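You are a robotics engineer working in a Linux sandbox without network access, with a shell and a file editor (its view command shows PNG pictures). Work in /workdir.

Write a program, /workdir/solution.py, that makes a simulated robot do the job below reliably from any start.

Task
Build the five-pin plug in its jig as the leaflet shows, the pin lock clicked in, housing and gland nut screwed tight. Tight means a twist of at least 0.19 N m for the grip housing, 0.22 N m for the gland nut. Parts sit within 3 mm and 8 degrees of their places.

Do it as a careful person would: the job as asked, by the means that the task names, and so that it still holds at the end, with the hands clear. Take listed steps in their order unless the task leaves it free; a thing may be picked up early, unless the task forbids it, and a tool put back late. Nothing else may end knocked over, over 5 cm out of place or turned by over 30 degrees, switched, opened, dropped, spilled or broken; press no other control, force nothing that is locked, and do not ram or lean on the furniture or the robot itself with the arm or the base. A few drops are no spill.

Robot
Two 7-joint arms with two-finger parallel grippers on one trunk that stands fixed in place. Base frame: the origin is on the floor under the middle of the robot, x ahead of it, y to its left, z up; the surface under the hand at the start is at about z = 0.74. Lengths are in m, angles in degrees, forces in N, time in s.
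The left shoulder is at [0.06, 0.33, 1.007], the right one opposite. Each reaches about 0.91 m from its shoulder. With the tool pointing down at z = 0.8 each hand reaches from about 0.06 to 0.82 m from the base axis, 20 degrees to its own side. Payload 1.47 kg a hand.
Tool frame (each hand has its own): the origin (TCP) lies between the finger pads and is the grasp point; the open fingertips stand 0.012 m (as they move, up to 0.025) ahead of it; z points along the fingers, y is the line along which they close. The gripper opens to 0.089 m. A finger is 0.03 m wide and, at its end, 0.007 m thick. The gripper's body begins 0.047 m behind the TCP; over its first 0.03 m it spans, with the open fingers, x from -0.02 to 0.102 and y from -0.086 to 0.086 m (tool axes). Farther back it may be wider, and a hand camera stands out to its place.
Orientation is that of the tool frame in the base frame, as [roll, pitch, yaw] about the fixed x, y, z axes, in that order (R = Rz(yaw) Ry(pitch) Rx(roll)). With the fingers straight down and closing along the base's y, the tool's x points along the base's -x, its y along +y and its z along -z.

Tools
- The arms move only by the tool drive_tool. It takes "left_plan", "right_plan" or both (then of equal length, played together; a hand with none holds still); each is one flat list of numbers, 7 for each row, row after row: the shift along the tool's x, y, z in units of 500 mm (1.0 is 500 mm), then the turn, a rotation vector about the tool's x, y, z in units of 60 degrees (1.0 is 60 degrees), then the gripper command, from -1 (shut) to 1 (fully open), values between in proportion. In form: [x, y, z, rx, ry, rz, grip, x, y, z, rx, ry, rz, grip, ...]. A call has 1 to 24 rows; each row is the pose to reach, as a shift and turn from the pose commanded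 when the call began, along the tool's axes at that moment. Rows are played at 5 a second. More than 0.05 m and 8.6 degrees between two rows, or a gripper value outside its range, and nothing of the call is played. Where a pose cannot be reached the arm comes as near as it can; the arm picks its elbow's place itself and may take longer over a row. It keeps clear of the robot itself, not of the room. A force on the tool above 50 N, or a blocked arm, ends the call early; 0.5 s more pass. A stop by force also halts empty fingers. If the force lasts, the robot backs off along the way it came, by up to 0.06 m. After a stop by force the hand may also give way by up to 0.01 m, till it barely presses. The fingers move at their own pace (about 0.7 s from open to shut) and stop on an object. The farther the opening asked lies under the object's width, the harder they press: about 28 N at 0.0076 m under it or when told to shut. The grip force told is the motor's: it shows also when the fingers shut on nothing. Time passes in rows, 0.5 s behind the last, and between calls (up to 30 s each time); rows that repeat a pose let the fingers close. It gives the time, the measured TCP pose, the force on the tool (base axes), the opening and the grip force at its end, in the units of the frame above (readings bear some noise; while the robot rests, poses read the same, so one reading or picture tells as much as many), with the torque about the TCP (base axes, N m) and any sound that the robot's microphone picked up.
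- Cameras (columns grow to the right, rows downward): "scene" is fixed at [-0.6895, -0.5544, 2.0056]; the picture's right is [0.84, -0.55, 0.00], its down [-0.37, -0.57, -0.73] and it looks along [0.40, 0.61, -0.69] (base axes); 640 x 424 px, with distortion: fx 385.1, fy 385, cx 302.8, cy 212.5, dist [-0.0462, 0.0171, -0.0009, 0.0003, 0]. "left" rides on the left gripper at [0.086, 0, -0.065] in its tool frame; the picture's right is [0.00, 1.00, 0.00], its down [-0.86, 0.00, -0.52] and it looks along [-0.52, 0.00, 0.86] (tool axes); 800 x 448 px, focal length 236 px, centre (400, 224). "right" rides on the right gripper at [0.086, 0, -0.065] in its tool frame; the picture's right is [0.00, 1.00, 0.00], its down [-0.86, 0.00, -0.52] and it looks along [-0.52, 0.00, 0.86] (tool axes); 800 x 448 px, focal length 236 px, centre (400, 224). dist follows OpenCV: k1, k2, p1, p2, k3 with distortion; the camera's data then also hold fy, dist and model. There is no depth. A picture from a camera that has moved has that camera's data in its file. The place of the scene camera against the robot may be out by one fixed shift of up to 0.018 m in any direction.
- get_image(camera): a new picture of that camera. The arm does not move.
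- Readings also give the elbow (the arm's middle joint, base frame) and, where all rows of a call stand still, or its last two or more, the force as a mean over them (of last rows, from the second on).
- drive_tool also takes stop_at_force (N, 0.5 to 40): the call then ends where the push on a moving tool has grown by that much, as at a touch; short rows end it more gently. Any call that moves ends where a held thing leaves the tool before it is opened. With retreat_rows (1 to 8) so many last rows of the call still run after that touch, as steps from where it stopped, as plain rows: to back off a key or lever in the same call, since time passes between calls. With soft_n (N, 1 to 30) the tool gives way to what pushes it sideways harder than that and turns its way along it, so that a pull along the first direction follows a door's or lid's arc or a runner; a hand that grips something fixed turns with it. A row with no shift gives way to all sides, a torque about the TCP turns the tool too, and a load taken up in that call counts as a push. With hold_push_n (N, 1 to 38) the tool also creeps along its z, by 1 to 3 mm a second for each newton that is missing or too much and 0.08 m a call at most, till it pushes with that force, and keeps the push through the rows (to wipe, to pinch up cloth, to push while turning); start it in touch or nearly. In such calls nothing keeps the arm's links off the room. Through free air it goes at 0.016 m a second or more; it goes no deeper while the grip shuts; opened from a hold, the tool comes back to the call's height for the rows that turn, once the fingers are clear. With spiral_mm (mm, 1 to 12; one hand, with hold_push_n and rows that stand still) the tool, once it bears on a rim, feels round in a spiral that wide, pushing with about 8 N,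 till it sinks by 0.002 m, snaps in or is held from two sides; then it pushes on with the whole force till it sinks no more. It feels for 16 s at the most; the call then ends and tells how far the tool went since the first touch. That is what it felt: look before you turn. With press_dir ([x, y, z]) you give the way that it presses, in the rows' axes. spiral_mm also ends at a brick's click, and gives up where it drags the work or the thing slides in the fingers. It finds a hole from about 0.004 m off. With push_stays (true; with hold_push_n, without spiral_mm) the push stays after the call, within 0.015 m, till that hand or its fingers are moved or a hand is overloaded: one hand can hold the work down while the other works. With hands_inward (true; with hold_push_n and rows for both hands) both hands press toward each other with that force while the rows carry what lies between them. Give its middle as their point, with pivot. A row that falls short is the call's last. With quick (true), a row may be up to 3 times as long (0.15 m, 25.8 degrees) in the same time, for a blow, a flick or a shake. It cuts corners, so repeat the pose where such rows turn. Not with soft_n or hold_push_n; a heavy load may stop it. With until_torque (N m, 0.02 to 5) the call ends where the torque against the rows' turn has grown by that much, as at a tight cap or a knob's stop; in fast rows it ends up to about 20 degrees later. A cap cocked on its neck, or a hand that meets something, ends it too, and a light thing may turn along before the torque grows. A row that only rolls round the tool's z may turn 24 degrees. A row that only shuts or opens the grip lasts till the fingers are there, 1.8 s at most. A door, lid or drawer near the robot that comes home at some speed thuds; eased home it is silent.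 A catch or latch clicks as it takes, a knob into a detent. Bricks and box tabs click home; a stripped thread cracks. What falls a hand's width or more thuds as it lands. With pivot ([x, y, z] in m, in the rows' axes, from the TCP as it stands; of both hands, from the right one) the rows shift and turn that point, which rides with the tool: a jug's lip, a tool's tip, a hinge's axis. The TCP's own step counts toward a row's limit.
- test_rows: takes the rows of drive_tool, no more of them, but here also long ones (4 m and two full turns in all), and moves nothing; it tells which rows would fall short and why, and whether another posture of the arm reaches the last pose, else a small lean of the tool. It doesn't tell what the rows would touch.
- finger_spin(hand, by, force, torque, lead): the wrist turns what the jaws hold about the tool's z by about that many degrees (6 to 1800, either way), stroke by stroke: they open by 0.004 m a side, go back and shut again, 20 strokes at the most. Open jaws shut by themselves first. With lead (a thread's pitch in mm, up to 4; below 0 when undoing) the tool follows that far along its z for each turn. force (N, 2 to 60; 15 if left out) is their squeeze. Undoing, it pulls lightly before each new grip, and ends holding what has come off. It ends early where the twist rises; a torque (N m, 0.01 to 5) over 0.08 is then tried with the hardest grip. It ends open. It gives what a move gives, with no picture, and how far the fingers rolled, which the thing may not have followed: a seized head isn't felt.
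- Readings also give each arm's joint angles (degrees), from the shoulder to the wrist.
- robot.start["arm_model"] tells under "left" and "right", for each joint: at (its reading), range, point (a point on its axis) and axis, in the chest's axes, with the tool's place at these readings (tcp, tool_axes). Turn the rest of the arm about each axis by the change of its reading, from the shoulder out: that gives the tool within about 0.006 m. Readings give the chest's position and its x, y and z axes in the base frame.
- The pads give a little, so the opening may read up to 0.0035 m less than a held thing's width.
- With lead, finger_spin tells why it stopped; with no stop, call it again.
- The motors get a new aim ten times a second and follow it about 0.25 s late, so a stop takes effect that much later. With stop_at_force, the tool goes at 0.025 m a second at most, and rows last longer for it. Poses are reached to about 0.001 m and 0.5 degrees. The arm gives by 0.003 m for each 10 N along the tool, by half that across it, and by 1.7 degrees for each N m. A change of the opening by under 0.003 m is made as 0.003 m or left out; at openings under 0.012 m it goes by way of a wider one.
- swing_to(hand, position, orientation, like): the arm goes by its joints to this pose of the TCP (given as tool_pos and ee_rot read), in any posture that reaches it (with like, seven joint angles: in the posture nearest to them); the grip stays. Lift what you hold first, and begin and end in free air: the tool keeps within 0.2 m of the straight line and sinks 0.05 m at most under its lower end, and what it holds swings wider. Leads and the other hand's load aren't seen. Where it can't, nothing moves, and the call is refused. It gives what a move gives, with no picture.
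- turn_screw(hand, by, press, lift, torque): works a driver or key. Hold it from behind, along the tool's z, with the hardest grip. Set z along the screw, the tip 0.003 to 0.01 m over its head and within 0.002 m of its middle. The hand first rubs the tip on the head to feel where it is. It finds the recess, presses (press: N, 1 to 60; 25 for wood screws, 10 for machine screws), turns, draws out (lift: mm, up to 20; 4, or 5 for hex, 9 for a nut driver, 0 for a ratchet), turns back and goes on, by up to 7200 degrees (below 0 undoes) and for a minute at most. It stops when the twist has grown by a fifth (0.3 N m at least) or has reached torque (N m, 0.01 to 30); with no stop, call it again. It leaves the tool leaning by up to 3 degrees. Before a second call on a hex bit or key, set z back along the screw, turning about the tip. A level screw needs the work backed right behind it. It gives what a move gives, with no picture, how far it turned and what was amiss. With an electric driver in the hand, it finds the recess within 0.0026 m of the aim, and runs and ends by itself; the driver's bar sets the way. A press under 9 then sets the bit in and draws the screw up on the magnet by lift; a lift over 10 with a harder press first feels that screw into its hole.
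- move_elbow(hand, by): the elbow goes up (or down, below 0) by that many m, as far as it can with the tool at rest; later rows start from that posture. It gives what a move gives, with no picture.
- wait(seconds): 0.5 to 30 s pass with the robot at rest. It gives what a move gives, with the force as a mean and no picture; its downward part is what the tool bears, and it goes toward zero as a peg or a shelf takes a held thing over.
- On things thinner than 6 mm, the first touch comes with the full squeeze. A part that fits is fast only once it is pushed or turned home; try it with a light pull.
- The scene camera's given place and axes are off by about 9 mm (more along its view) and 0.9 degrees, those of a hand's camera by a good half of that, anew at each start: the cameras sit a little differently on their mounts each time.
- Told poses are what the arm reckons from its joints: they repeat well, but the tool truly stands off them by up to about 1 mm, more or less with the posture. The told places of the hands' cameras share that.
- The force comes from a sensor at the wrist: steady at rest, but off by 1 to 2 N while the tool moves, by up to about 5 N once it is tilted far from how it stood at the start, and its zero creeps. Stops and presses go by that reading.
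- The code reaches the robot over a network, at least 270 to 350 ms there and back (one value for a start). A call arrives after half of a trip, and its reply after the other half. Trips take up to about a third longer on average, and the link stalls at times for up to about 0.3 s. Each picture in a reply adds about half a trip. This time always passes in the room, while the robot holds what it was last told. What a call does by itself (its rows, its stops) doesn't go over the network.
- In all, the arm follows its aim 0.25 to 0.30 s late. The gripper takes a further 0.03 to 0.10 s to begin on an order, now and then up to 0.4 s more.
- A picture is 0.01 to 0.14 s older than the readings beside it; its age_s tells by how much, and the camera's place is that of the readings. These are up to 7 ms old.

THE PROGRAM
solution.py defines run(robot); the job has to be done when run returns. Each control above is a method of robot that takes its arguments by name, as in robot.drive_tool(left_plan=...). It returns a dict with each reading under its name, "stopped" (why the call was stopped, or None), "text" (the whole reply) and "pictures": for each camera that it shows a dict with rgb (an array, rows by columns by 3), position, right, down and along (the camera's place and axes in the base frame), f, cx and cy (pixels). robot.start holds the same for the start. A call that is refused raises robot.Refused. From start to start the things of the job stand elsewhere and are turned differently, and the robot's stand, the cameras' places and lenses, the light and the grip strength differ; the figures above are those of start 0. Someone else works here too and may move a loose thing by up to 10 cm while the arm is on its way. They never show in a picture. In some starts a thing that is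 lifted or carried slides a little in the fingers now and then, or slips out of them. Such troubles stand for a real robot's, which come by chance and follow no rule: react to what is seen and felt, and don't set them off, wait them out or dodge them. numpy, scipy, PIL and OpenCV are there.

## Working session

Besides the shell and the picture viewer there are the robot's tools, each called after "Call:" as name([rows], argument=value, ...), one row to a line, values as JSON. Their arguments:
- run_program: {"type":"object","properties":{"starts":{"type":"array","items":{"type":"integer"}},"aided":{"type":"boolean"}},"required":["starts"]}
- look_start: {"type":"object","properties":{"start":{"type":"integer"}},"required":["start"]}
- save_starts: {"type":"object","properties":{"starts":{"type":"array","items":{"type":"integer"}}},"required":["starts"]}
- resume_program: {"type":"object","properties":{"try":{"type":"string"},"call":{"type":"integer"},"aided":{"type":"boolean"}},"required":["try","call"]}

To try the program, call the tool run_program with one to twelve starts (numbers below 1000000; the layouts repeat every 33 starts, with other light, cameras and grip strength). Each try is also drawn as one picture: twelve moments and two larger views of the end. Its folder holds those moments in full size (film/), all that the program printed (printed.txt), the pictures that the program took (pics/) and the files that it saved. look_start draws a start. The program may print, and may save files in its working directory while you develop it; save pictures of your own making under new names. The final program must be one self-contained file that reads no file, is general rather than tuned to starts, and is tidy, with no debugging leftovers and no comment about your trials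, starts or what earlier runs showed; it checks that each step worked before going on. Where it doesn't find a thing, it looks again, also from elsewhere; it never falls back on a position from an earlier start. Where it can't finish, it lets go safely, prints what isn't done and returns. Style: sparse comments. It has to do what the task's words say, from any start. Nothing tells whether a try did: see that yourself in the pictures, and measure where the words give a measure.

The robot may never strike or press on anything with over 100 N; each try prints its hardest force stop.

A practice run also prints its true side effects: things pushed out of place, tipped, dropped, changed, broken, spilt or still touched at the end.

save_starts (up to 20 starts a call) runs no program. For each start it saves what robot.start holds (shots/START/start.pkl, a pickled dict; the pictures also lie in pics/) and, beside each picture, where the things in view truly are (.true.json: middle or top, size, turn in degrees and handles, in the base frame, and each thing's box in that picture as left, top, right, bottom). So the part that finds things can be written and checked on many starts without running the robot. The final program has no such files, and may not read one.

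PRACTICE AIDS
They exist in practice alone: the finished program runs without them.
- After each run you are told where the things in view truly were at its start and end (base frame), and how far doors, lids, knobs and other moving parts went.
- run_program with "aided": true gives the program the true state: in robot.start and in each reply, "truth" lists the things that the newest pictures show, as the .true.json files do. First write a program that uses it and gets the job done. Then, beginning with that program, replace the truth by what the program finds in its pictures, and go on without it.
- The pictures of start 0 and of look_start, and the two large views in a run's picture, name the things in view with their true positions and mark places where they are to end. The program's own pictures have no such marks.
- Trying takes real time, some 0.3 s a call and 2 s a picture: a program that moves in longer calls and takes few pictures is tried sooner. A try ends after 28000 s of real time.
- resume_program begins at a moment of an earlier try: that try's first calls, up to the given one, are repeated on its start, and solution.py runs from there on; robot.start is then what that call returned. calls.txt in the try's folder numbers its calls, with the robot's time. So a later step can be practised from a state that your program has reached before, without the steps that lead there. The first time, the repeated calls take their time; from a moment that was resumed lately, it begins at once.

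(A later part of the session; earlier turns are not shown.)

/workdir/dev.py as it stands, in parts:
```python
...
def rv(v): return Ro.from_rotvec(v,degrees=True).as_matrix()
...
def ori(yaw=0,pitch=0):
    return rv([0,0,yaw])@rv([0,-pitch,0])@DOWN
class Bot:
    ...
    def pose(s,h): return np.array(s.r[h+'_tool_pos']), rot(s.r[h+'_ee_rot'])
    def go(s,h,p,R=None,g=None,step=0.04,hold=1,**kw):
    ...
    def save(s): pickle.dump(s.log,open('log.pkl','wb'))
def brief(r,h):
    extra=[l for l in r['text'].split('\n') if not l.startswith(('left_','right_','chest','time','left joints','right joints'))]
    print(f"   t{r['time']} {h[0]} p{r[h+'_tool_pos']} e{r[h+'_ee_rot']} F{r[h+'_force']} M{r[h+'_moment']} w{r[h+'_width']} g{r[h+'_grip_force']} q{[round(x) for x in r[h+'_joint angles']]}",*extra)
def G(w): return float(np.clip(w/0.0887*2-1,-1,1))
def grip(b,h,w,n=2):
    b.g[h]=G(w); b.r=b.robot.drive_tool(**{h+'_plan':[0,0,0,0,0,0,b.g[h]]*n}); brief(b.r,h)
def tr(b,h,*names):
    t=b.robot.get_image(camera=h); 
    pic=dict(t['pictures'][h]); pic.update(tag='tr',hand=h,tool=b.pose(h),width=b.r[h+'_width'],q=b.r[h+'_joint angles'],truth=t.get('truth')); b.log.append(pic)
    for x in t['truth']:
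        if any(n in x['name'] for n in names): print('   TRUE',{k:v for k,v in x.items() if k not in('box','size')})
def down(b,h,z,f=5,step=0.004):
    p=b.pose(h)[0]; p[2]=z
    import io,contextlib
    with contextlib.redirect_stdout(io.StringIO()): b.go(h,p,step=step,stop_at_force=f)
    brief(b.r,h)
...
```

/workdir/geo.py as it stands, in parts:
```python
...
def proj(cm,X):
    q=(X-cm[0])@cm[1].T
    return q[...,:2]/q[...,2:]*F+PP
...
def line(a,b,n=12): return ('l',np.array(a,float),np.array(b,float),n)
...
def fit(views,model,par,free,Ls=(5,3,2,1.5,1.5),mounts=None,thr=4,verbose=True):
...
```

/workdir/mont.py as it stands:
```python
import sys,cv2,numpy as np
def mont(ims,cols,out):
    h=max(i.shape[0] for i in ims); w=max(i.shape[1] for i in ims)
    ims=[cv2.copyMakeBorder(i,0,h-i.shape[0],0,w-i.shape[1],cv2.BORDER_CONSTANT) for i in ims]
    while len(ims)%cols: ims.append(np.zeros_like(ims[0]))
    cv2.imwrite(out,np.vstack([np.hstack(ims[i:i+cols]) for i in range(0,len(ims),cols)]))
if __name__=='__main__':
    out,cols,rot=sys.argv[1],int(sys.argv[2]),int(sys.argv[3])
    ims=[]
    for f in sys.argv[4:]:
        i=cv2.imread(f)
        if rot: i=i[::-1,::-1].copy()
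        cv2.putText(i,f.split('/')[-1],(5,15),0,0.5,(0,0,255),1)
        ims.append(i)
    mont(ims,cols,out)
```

View /workdir/v/m.png

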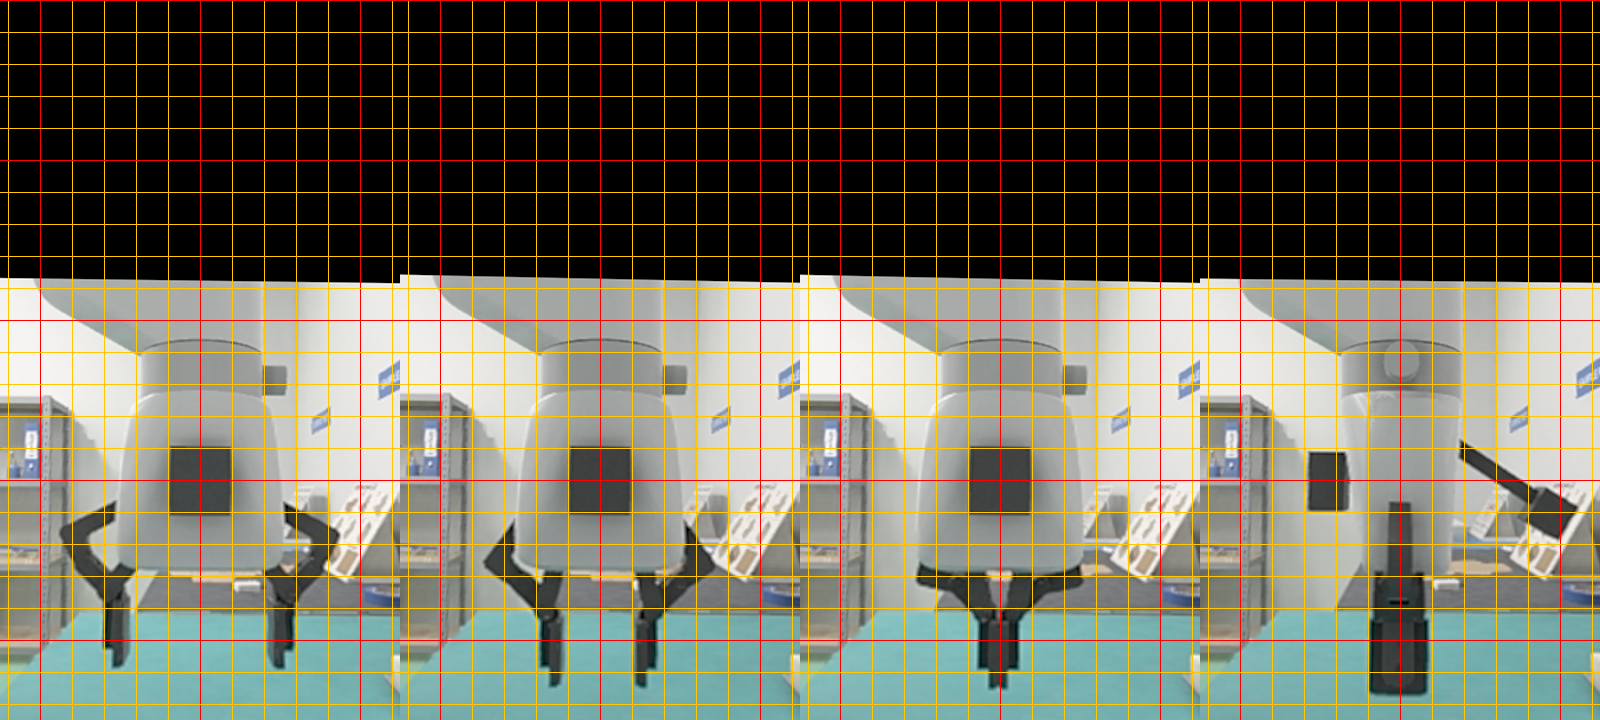

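```bash
cd /workdir; cat >> dev.py <<'E'
def go2(b,h,p,R=None,**kw):
    import io,contextlib
    with contextlib.redirect_stdout(io.StringIO()): b.go(h,p,R,**kw)
    if np.linalg.norm(b.pose(h)[0]-p)>0.001: b.go(h,p,R)
def up(b,h,z):
    p=b.pose(h)[0]; p[2]=z; go2(b,h,p)
E
cat > solution.py <<'E'
import sys; sys.path.insert(0,'/workdir')
from dev import *
def run(robot):
    b=Bot(robot); h='right'
    b.r=robot.swing_to(hand='right',position=[0.45,-0.3,1.05],orientation=[180,0,90],like=[4,0,0,110,0,70,-90]); brief(b.r,h)
    b.r=robot.swing_to(hand='left',position=[0.4,0.4,1.05],orientation=[180,0,90],like=[0,0,0,110,0,70,90]); brief(b.r,'left')
    b.go(h,[0.7575,-0.2105,0.88],ori(-20),g=G(0.03)); b.go(h,[0.7575,-0.2105,0.82]); b.go(h,[0.7575,-0.2105,0.782],step=0.01)
    grip(b,h,0); up(b,h,0.86); b.go(h,[0.52,-0.05,0.86],ori(-83)); b.go(h,[0.52,-0.05,0.79]); down(b,h,0.775,3); grip(b,h,0.03); up(b,h,0.88)
    a=rv([0,0,-86])@rv([0,99.4,0])@np.array([0,0,1.]); c=np.array([0.4947,-0.2021,0.7658]); P=c+a*0.0125
    R=ori(-86,-60)
    b.go(h,P+[0,0,0.2],ori(-86),g=1); b.go(h,P+[0,0,0.1],R); b.go(h,P+[0,0,0.05],R); down(b,h,P[2]+0.002,6,0.01)
    grip(b,h,0.0); up(b,h,0.9)
    b.go(h,[0.5,-0.15,0.9],ori(-86,39.4)); b.go(h,[0.5,-0.15,0.9],ori(0,39.4)); b.go(h,[0.5,-0.15,0.83]); down(b,h,0.79,4); grip(b,h,0.0887); 
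    p,R=b.pose(h); b.go(h,p-R[:,2]*0.06); up(b,h,0.95)
    for n,p,R,z,y in (('seal',[0.5695,-0.2894],ori(-90),0.770,-0.06),('nut',[0.6255,-0.1317],ori(-90),0.770,0.0),('ring',[0.8107,-0.1204],ori(40,22),0.7705,0.06)):
        if n=='ring':
            for yw in (-150,-270,-320): b.go(h,[0.6,-0.25,0.95],ori(yw))
        b.go(h,p+[0.9],R,g=G(0.055)); b.go(h,p+[0.82],R,stop_at_force=8); b.go(h,p+[z],R,step=0.01,stop_at_force=8); grip(b,h,0); up(b,h,0.9)
        if n=='ring':
            b.go(h,[0.6,-0.25,0.95]); b.go(h,[0.55,-0.2,0.95],ori(-200,22)); b.go(h,[0.55,-0.1,0.95],ori(-90,22))
        b.go(h,[0.40,y,0.9]); b.go(h,[0.40,y,0.79]); down(b,h,0.76,3); grip(b,h,0.055); up(b,h,0.9)
    tr(b,h,'seal','nut','ring','lock','housing')
    T={t['name']:np.array(t['centre'])+[0,-0.0007,0] for t in b.r['truth']}
    b.go(h,[0.4,-0.45,1.0],ori(-90))
    h='left'
    b.go(h,[0.5,0.2,1.0],ori(-120))
    b.go(h,[0.4858,0.1027,0.86],ori(-120)); b.go(h,[0.4858,0.1027,0.793],ori(-120),step=0.015)
    grip(b,h,0.05); up(b,h,0.86)
    J=np.array([0.630,0.0993,0])
    b.go(h,J+[0,0,0.86],ori(-45)); b.go(h,J+[0,0,0.835],ori(-45)); down(b,h,0.795,6)
    grip(b,h,0.0887); up(b,h,0.92)
    for k,y in enumerate((0.31,0.25,0.28,0.34,0.37)):
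        top=0.825 if k==0 else 0.82
        R=ori(-25)
        b.go(h,[0.7,y-0.0007,0.92],R,g=G(0.02)); b.go(h,[0.7,y-0.0007,0.86],R); b.go(h,[0.7,y-0.0007,top+0.024-0.011],R,step=0.01)
        grip(b,h,0.0); b.go(h,[0.7,y-0.0007,0.88],R,step=0.01); up(b,h,0.93)
        a=np.pi+k*2*np.pi/5; H=J+0.015*np.array([np.cos(a),np.sin(a),0])
        b.go(h,H+[0,0,0.93],R); b.go(h,H+[0,0,0.908],R); down(b,h,0.84 if k==0 else 0.860,4)
        grip(b,h,0.018); up(b,h,0.93)
    print('=== lock')
    def pick(n,z,w,yaw=-90):
        p=T[n]*[1,1,0]; b.go(h,p+[0,0,0.97],ori(yaw),g=G(w)); b.go(h,p+[0,0,z+0.04]); b.go(h,p+[0,0,z],step=0.01); grip(b,h,0); up(b,h,0.97)
    pick('pin lock',0.790,0.03); go2(b,h,J+[0,0,0.95],ori(-88)); go2(b,h,J+[0,0,0.893]); down(b,h,0.86,8); tr(b,h,'lock')
    down(b,h,0.86,15); tr(b,h,'lock')
    grip(b,h,0.03); up(b,h,0.89); grip(b,h,0); down(b,h,0.86,3); tr(b,h,'lock')
    for f in (8,14,20,28):
        b.r=robot.drive_tool(left_plan=[0,0,0,0,0,0,-1]*6,hold_push_n=f); brief(b.r,h); print(b.r['truth'] and [t for t in b.r['truth'] if 'lock' in t['name']])
    b.r=robot.wait(seconds=1); brief(b.r,h)
    b.go(h,b.pose(h)[0]+[0,0,0.02]); brief(b.r,h);tr(b,h,'lock')
    up(b,h,0.97)
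    print('=== housing')
    pick('grip housing',0.815,0.08); go2(b,h,J+[0,0,0.97]); go2(b,h,J+[0,0,0.91],step=0.01); down(b,h,0.86,5)
    b.r=robot.finger_spin(hand=h,by=1200,lead=4,torque=0.3); brief(b.r,h); up(b,h,0.98); tr(b,h,'housing')
    print('=== seal')
    pick('cord seal',0.761+0.0245-0.009,0.05); go2(b,h,J+[0,0,0.97],ori(-90)); go2(b,h,J+[0,0,0.95]); tr(b,h,'seal'); down(b,h,0.925,5); tr(b,h,'seal')
    grip(b,h,0.04); up(b,h,0.96); tr(b,h,'seal'); grip(b,h,0); down(b,h,0.925,3); tr(b,h,'seal')
    for f in (8,14,20):
        b.r=robot.drive_tool(left_plan=[0,0,0,0,0,0,-1]*6,hold_push_n=f); brief(b.r,h)
    up(b,h,0.96); tr(b,h,'seal'); up(b,h,0.98)
    print('=== ring')
    pick('clamp ring',0.768,0.05); go2(b,h,J+[0,0,0.97],ori(-90)); go2(b,h,J+[0,0,0.955]); tr(b,h,'ring'); down(b,h,0.925,5); tr(b,h,'ring')
    grip(b,h,0.05); up(b,h,0.96); tr(b,h,'ring','seal'); up(b,h,0.98)
    print('=== nut')
    pick('gland nut',0.767,0.065); go2(b,h,J+[0,0,0.97],ori(-90)); go2(b,h,J+[0,0,0.955]); tr(b,h,'nut'); down(b,h,0.9,5); tr(b,h,'nut')
    b.r=robot.finger_spin(hand=h,by=1800,lead=3,torque=0.3); brief(b.r,h); tr(b,h,'nut','housing')
    b.save()
E
```

```text
(no output)
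```

Call:
run_program(starts=[0], aided=true)

```text
start 0: the program ran to its end; ended at 471 s after 226 calls; force stops 1, the hardest at 50 N; side effects: none; picture: runs/010_start0/film.png
truly, at the start (base frame, m): front shell middle [0.486, 0.105, 0.774], turned -165.0 degrees; brass pin middle [0.7, 0.37, 0.783], turned -90.0 degrees; brass pin middle [0.7, 0.34, 0.783], turned -90.0 degrees; green-banded earth pin middle [0.7, 0.31, 0.785], turned -90.0 degrees; brass pin middle [0.7, 0.28, 0.783], turned -90.0 degrees; brass pin middle [0.7, 0.25, 0.783], turned -90.0 degrees; cord seal middle [0.571, -0.288, 0.75], turned -40.0 degrees; clamp ring middle [0.811, -0.118, 0.747], turned -174.0 degrees; pin lock middle [0.758, -0.209, 0.76], turned -27.0 degrees; grip housing middle [0.496, -0.2, 0.766], turned -85.0 degrees; gland nut middle [0.626, -0.13, 0.756], turned -93.0 degrees
truly, at the end (base frame, m): front shell middle [0.488, 0.199, 0.774], turned -155.0 degrees; brass pin middle [0.541, 0.155, 0.745], turned 43.0 degrees; brass pin middle [0.708, 0.051, 0.745], turned 90.0 degrees; green-banded earth pin middle [0.653, 0.108, 0.773], turned -79.0 degrees; brass pin middle [0.727, 0.047, 0.745], turned -28.0 degrees; brass pin middle [0.655, 0.095, 0.772], turned -111.0 degrees; cord seal middle [0.614, 0.11, 0.764], turned 146.0 degrees; clamp ring middle [0.408, 0.06, 0.747], turned 54.0 degrees; pin lock middle [0.694, 0.108, 0.78], turned -101.0 degrees; grip housing middle [0.499, 0.019, 0.766], turned 35.0 degrees; gland nut middle [0.371, 0.013, 0.756], turned -105.0 degrees; leaflet middle [0.848, 0.141, 0.873], turned -94.0 degrees; scrap tray middle [0.64, -0.58, 0.755], turned -90.0 degrees
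 w0.0 g22.6 q[21, 36, 1, 89, 0, 55, 112]
   TRUE {'name': 'cord seal', 'centre': [0.614, 0.11, 0.764], 'yaw': 146.0, 'tilt': 90, 'foot_top_z': [0.749, 0.778]}
=== ring
short left [0.401  0.0603 0.768 ] [0.4019 0.0598 0.7702] None
   t425.5 l p[0.402, 0.0596, 0.7676] e[180.0, -0.2, 89.7] F[0.1, -0.2, -0.1] M[0.05, 0.01, 0.0] w0.0252 g21.8 q[31, 15, 7, 136, -4, 29, 131]
   TRUE {'name': 'clamp ring', 'centre': [0.411, 0.06, 0.747], 'yaw': 55.0, 'tilt': 0, 'foot_top_z': [0.74, 0.754]}
   t435.8 l p[0.6302, 0.0992, 0.9249] e[-179.9, -0.1, 90.1] F[0.1, -0.3, 0.4] M[0.06, 0.01, 0.01] w0.0252 g21.1 q[21, 30, 1, 82, -1, 67, 113]
   TRUE {'name': 'clamp ring', 'centre': [0.411, 0.06, 0.747], 'yaw': 55.0, 'tilt': 0, 'foot_top_z': [0.74, 0.754]}
   t437.8 l p[0.6303, 0.0992, 0.9252] e[180.0, -0.1, 90.1] F[-0.1, -0.3, 0.5] M[0.06, -0.02, 0.01] w0.05 g0.1 q[21, 30, 1, 82, -1, 67, 113]
   TRUE {'name': 'cord seal', 'centre': [0.614, 0.11, 0.764], 'yaw': 146.0, 'tilt': 90, 'foot_top_z': [0.749, 0.778]}
   TRUE {'name': 'clamp ring', 'centre': [0.411, 0.06, 0.747], 'yaw': 55.0, 'tilt': 0, 'foot_top_z': [0.74, 0.754]}
=== nut
short left [0.4    0.0003 0.807 ] [ 0.4005 -0.0013  0.8088] None
short left [0.4    0.0003 0.767 ] [ 0.3986 -0.0032  0.7945] stopped in row 6 (left hand): the force on the tool passed its limit at 50 N (the readings are from after the stop); the commanded pose is now the measured one
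   t454.9 l p[0.3977, -0.0029, 0.7967] e[-178.2, -0.1, 89.2] F[-1.9, -0.1, 9.5] M[0.14, 0.16, 0.03] w0.0308 g19.6 q[34, 17, 10, 126, -3, 38, 135] stops so far: 1, the hardest at 50 N
   TRUE {'name': 'gland nut', 'centre': [0.371, 0.013, 0.756], 'yaw': -105.0, 'tilt': 0, 'foot_top_z': [0.74, 0.772]}
   t467.6 l p[0.6301, 0.0986, 0.8997] e[-180.0, 0.0, 90.1] F[0.1, -0.3, 0.2] M[0.07, 0.0, 0.02] w0.0308 g18.9 q[21, 32, 2, 85, -1, 64, 113] stops so far: 1, the hardest at 50 N
   TRUE {'name': 'gland nut', 'centre': [0.371, 0.013, 0.756], 'yaw': -105.0, 'tilt': 0, 'foot_top_z': [0.74, 0.772]}
   t470.5 l p[0.6301, 0.0986, 0.8999] e[-180.0, 0.0, 90.1] F[0.1, -0.3, 0.4] M[0.07, 0.0, 0.01] w0.0308 g19.2 q[21, 32, 2, 85, -1, 64, 113] stops so far: 1, the hardest at 50 N fingers rolled: 0.0 strokes: 0 stopped: the jaws are shut, and hold nothing
   TRUE {'name': 'grip housing', 'centre': [0.499, 0.019, 0.766], 'yaw': 35.0, 'tilt': 99, 'foot_top_z': [0.719, 0.814]}
   TRUE {'name': 'gland nut', 'centre': [0.371, 0.013, 0.756], 'yaw': -105.0, 'tilt': 0, 'foot_top_z': [0.74, 0.772]}
```

```bash
cd /workdir; head -26 runs/010_start0/printed.txt | cut -c1-200
```

```text
   t2.9 r p[0.4498, -0.3002, 1.0501] e[-180.0, 0.0, 90.1] F[0.1, 0.0, -0.2] M[-0.01, 0.03, -0.01] w0.0887 g0.2 q[6, -17, -1, 121, 0, 76, -86]
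   t5.1 l p[0.3994, 0.3996, 1.0499] e[-180.0, 0.0, 89.9] F[0.3, -0.3, 0.0] M[0.04, 0.05, 0.0] w0.0887 g0.0 q[-13, -26, 1, 128, 0, 78, 78]
   t13.1 r p[0.7573, -0.2098, 0.7826] e[-179.9, 0.1, 159.6] F[-0.1, 0.1, 0.1] M[-0.03, -0.02, 0.0] w0.0124 g28.1 q[7, 64, 6, 49, -6, 67, -148]
   t20.6 r p[0.5206, -0.0495, 0.7826] e[-179.6, -0.3, 97.4] F[-0.1, -0.2, 0.2] M[-0.02, -0.01, -0.01] w0.0124 g27.8 q[30, 28, 1, 112, 0, 40, -66] stopped in row 4 (right hand): the force on the tool c
   t22.1 r p[0.5206, -0.0495, 0.7826] e[-179.6, -0.3, 97.4] F[-0.1, 0.0, 0.1] M[-0.01, 0.0, 0.0] w0.0301 g0.0 q[30, 28, 1, 112, 0, 40, -66]
   t32.9 r p[0.4958, -0.2144, 0.7655] e[179.9, -60.1, 94.0] F[-0.3, 0.1, -0.3] M[0.02, -0.02, -0.05] w0.0887 g0.0 q[4, 34, -14, 121, 71, 75, -156]
   t35.1 r p[0.4956, -0.2144, 0.7653] e[179.9, -60.1, 93.9] F[-0.3, 0.1, -0.3] M[0.02, -0.01, -0.05] w0.0497 g28.4 q[4, 34, -14, 121, 71, 75, -156]
   t47.9 r p[0.5006, -0.1495, 0.8079] e[-179.9, 39.3, -179.6] F[-1.1, -0.3, -0.5] M[0.0, -0.23, 0.0] w0.0488 g25.6 q[30, 11, -9, 138, -117, 13, -46] stopped in row 7 (right hand): the force on the too
   t49.6 r p[0.5006, -0.1494, 0.8079] e[-179.8, 39.3, -179.5] F[-0.8, -0.2, -1.0] M[0.03, -0.18, 0.01] w0.0887 g0.1 q[30, 11, -9, 138, -116, 13, -46]
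   t66.9 r p[0.5699, -0.2891, 0.7697] e[179.8, -0.1, 90.0] F[-0.2, 0.2, 0.2] M[-0.03, -0.01, -0.02] w0.0196 g28.0 q[24, 27, -20, 119, 15, 36, -96]
   t75.6 r p[0.4007, -0.0606, 0.7698] e[-180.0, -0.2, 89.9] F[-0.1, -0.2, 0.4] M[-0.03, 0.01, 0.0] w0.0196 g28.6 q[48, 14, -9, 136, 5, 29, -55] stopped in row 7 (right hand): the force on the tool cha
   t77.1 r p[0.4007, -0.0606, 0.7698] e[-180.0, -0.2, 89.9] F[0.0, 0.0, -0.1] M[-0.01, 0.01, 0.0] w0.0547 g0.0 q[48, 14, -9, 136, 5, 29, -55]
   t91.8 r p[0.6256, -0.1318, 0.7702] e[-179.8, -0.2, 90.0] F[-0.2, 0.2, -0.1] M[-0.04, -0.01, -0.02] w0.0425 g27.9 q[30, 40, -13, 95, 12, 46, -78]
   t100.2 r p[0.4005, 0.0002, 0.7703] e[-179.9, -0.1, 90.0] F[0.3, 0.3, 0.0] M[-0.05, 0.03, -0.01] w0.0416 g26.6 q[52, 20, -7, 128, 5, 32, -50] stopped in row 7 (right hand): the force on the tool cha
   t102.0 r p[0.4005, 0.0003, 0.7703] e[-179.9, -0.1, 90.0] F[0.2, 0.3, 0.0] M[-0.05, 0.03, -0.01] w0.0547 g0.0 q[52, 20, -7, 128, 5, 33, -50]
   t125.0 r p[0.8103, -0.1201, 0.771] e[179.9, 21.9, -139.8] F[-0.6, 0.1, -1.0] M[0.02, -0.11, -0.05] w0.0308 g27.4 q[26, 70, -28, 51, 47, 49, 133]
   t145.1 r p[0.4006, 0.06, 0.7712] e[-179.8, 22.0, 90.2] F[0.1, -0.4, 1.0] M[0.03, 0.05, -0.02] w0.0308 g27.8 q[59, 38, -6, 97, -10, 64, -31] stopped in row 7 (right hand): the force on the tool chan
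   t146.7 r p[0.4006, 0.0599, 0.7712] e[-179.8, 22.0, 90.2] F[0.3, -0.2, 0.3] M[0.05, 0.06, -0.03] w0.0547 g0.0 q[59, 38, -6, 97, -10, 64, -31]
   TRUE {'name': 'cord seal', 'centre': [0.401, -0.059, 0.75], 'yaw': -44.0, 'tilt': 0, 'foot_top_z': [0.74, 0.761]}
   TRUE {'name': 'clamp ring', 'centre': [0.401, 0.061, 0.747], 'yaw': 55.0, 'tilt': 0, 'foot_top_z': [0.74, 0.754]}
   TRUE {'name': 'pin lock', 'centre': [0.521, -0.049, 0.76], 'yaw': -89.0, 'tilt': 0, 'foot_top_z': [0.74, 0.779]}
   TRUE {'name': 'grip housing', 'centre': [0.503, -0.148, 0.792], 'yaw': 172.0, 'tilt': 0, 'foot_top_z': [0.74, 0.845]}
   TRUE {'name': 'gland nut', 'centre': [0.4, 0.001, 0.756], 'yaw': -99.0, 'tilt': 0, 'foot_top_z': [0.74, 0.772]}
   t161.0 l p[0.4854, 0.103, 0.7929] e[-180.0, -0.2, 60.1] F[0.1, -0.4, 0.2] M[0.07, 0.02, 0.0] w0.05 g0.1 q[9, 19, 19, 125, -10, 37, 96]
   t170.1 l p[0.6307, 0.0991, 0.7968] e[-180.0, 0.3, 134.8] F[-1.0, 0.8, 3.5] M[0.01, 0.01, -0.02] w0.05 g0.9 q[17, 39, 6, 91, -5, 50, 160]
   t171.8 l p[0.63, 0.0994, 0.7942] e[-180.0, 0.3, 134.8] F[-0.1, -0.3, 0.2] M[0.05, -0.02, 0.0] w0.0887 g0.0 q[17, 39, 6, 91, -5, 50, 160]
```

```bash
cd /workdir; grep -h -o '{"name": "leaflet"[^}]*}' shots/*/pics/*.true.json | head -3; grep -h -o '{"name": "scrap[^}]*}' shots/*/pics/*.true.json | head -2; cat > /tmp/col.py <<'E'
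import sys; sys.path.insert(0,'/workdir')
from dev import *
import json,cv2
from mont import mont
def ref(rgb):
    f=rgb[::4,::4].reshape(-1,3).astype(float)+1
    k=(f[:,1]>1.45*f[:,0])&(f[:,2]>1.3*f[:,0])&(f[:,2]>0.72*f[:,1])&(f[:,2]<1.35*f[:,1])&(f[:,1]>40)
    return np.median(f[k],0),k.mean()
S={}
for s in range(33):
    d=pickle.load(open(f'shots/{s}/start.pkl','rb'))
    for h in ('left','right'):
        p=d['pictures'][h]; r,fr=ref(p['rgb']); S.setdefault('teal',[]).append(r)
        n=p['rgb']*(np.array([60,135,130])/r)
        C=np.array([p['right'],p['down'],p['along']])
        for t in json.load(open(f'shots/{s}/pics/000_{h}.true.json'))['things']:
            if 'box' not in t: continue
            l,tp,rr,b=t['box']; 
            if tp>260 or l<5 or rr>795: continue
            w=n[tp:b+1,l:rr+1].reshape(-1,3)
            k=w[:,0]/(w[:,1]+1)>0.62
            if k.sum()>10: S.setdefault(t['name'],[]).append(np.median(w[k],0))
        for nm,X in (('grey',[0.45,-0.65,0.74]),):
            c=C@(X-p['position']); u,v=(c[:2]/c[2]*235.5+[400,224]).astype(int)
            if 5<u<795 and 5<v<260: S.setdefault(nm,[]).append(n[v-2:v+3,u-2:u+3].mean((0,1)))
for k,v in S.items():
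    v=np.array(v); print(k,len(v),'min',v.min(0).round(),'med',np.median(v,0).round(),'max',v.max(0).round(),'R/G',np.percentile(v[:,0]/v[:,1],[0,50,100]).round(2),'B/G',np.percentile(v[:,2]/v[:,1],[0,50,100]).round(2))
E
python3 /tmp/col.py
cat > /tmp/lf.py <<'E'
import sys; sys.path.insert(0,'/workdir')
from geo import *
import json
L=pickle.load(open('runs/004_start0/log.pkl','rb'))
V=[L[i] for i in (0,1,18,23)]
for f in ('003',):
    p=json.load(open(f'runs/003_start0/pics/{f}_right.json')); p['rgb']=cv2.imread(f'runs/003_start0/pics/{f}_right.png')[:,:,::-1].copy(); p.update(hand='right',tag='',tool=(np.zeros(3),np.eye(3))); V.append(p)
m={'lm0': 3.65, 'lm1': 3.52, 'lm2': -3.3, 'lm3': -0.37, 'lm4': 0.05, 'lm5': -0.11,'rm0': 1.4, 'rm1': 2.42, 'rm2': 0.79, 'rm3': 0.29, 'rm4': 1.21, 'rm5': -0.36}
def leaf(q,v):
    w,d,h=q['w'],q['d'],q['h']; c=[(0,-w,2),(0,w,2),(d,w,h),(d,-w,h)]
    return [line(c[i],c[i-1],30) for i in range(4)],[],rv([0,0,q['yaw']]),np.array([q['x'],q['y'],740])
q=dict(w=205,d=150,h=266,x=775,y=146,yaw=-4,**m)
q,out=fit(V,leaf,q,'w d h x y yaw'.split(),Ls=(20,12,8,4,2))
ims=[]
for v,(P,T,I,eye,so,R,t,cm),o in out:
    im=v['rgb'][:,:,::-1].copy()
    for p in proj(cm,(P@R.T+t)*1e-3): cv2.circle(im,tuple(p.astype(int)),2,(0,0,255),-1)
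    ims.append(im[::-1,::-1].copy())
mont(ims[:1]+ims[2:],2,'v/m.png')
E
python3 /tmp/lf.py
```

```text
{"name": "leaflet", "centre": [0.913, -0.159, 0.873], "size": [0.42, 0.193, 0.265], "yaw": -91.0, "tilt": 0, "foot_top_z": [0.74, 1.005], "box": [95, 331, 346, 448]}
{"name": "leaflet", "centre": [0.913, -0.159, 0.873], "size": [0.42, 0.193, 0.265], "yaw": -91.0, "tilt": 0, "foot_top_z": [0.74, 1.005], "box": [312, 286, 588, 448]}
{"name": "leaflet", "centre": [0.913, -0.159, 0.873], "size": [0.42, 0.193, 0.265], "yaw": -91.0, "tilt": 0, "foot_top_z": [0.74, 1.005], "box": [475, 145, 627, 270]}
teal 66 min [ 52. 103.  96.] med [ 65. 129. 124.] max [ 87. 168. 163.] R/G [0.46 0.5  0.55] B/G [0.9  0.95 1.02]
front shell 41 min [73. 28. 24.] med [99. 35. 31.] max [123.  46.  41.] R/G [2.42 2.72 3.46] B/G [0.84 0.89 0.96]
cord seal 34 min [19. 22. 22.] med [24. 29. 29.] max [40. 47. 47.] R/G [0.77 0.84 0.88] B/G [0.92 1.   1.03]
grip housing 27 min [ 99. 117. 113.] med [159. 178. 172.] max [188. 214. 207.] R/G [0.84 0.87 0.9 ] B/G [0.95 0.97 0.98]
gland nut 31 min [90. 37. 32.] med [110.  47.  42.] max [129.  70.  67.] R/G [1.74 2.35 3.06] B/G [0.85 0.9  0.95]
grey 31 min [80. 94. 94.] med [ 99. 116. 116.] max [124. 144. 144.] R/G [0.82 0.85 0.88] B/G [0.98 1.   1.01]
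clamp ring 35 min [78. 85. 23.] med [105. 108.  44.] max [121. 123.  64.] R/G [0.88 1.   1.07] B/G [0.23 0.43 0.59]
pin lock 38 min [27. 34. 34.] med [31. 41. 40.] max [48. 61. 59.] R/G [0.69 0.77 0.83] B/G [0.94 0.98 1.03]
brass pin 16 min [80. 94. 50.] med [102. 113.  78.] max [118. 132. 105.] R/G [0.8  0.89 0.95] B/G [0.54 0.7  0.83]
green-banded earth pin 5 min [ 94. 102.  58.] med [104. 111.  78.] max [106. 121.  91.] R/G [0.87 0.92 0.94] B/G [0.57 0.7  0.79]
two-way adapter 10 min [146. 157. 149.] med [185. 204. 198.] max [213. 224. 211.] R/G [0.9  0.93 0.95] B/G [0.94 0.97 1.02]
brown mailer right inner wall 4 min [161. 147. 108.] med [164. 151. 111.] max [169. 158. 117.] R/G [1.07 1.08 1.09] B/G [0.73 0.74 0.75]
brown mailer right wall top 4 min [163. 148. 109.] med [167. 153. 113.] max [172. 159. 119.] R/G [1.08 1.09 1.1 ] B/G [0.73 0.74 0.75]
{'w': 213.41, 'd': 172.77, 'h': 264.88, 'x': 751.88, 'y': 145.53, 'yaw': -3.89} med 0.432 250
```

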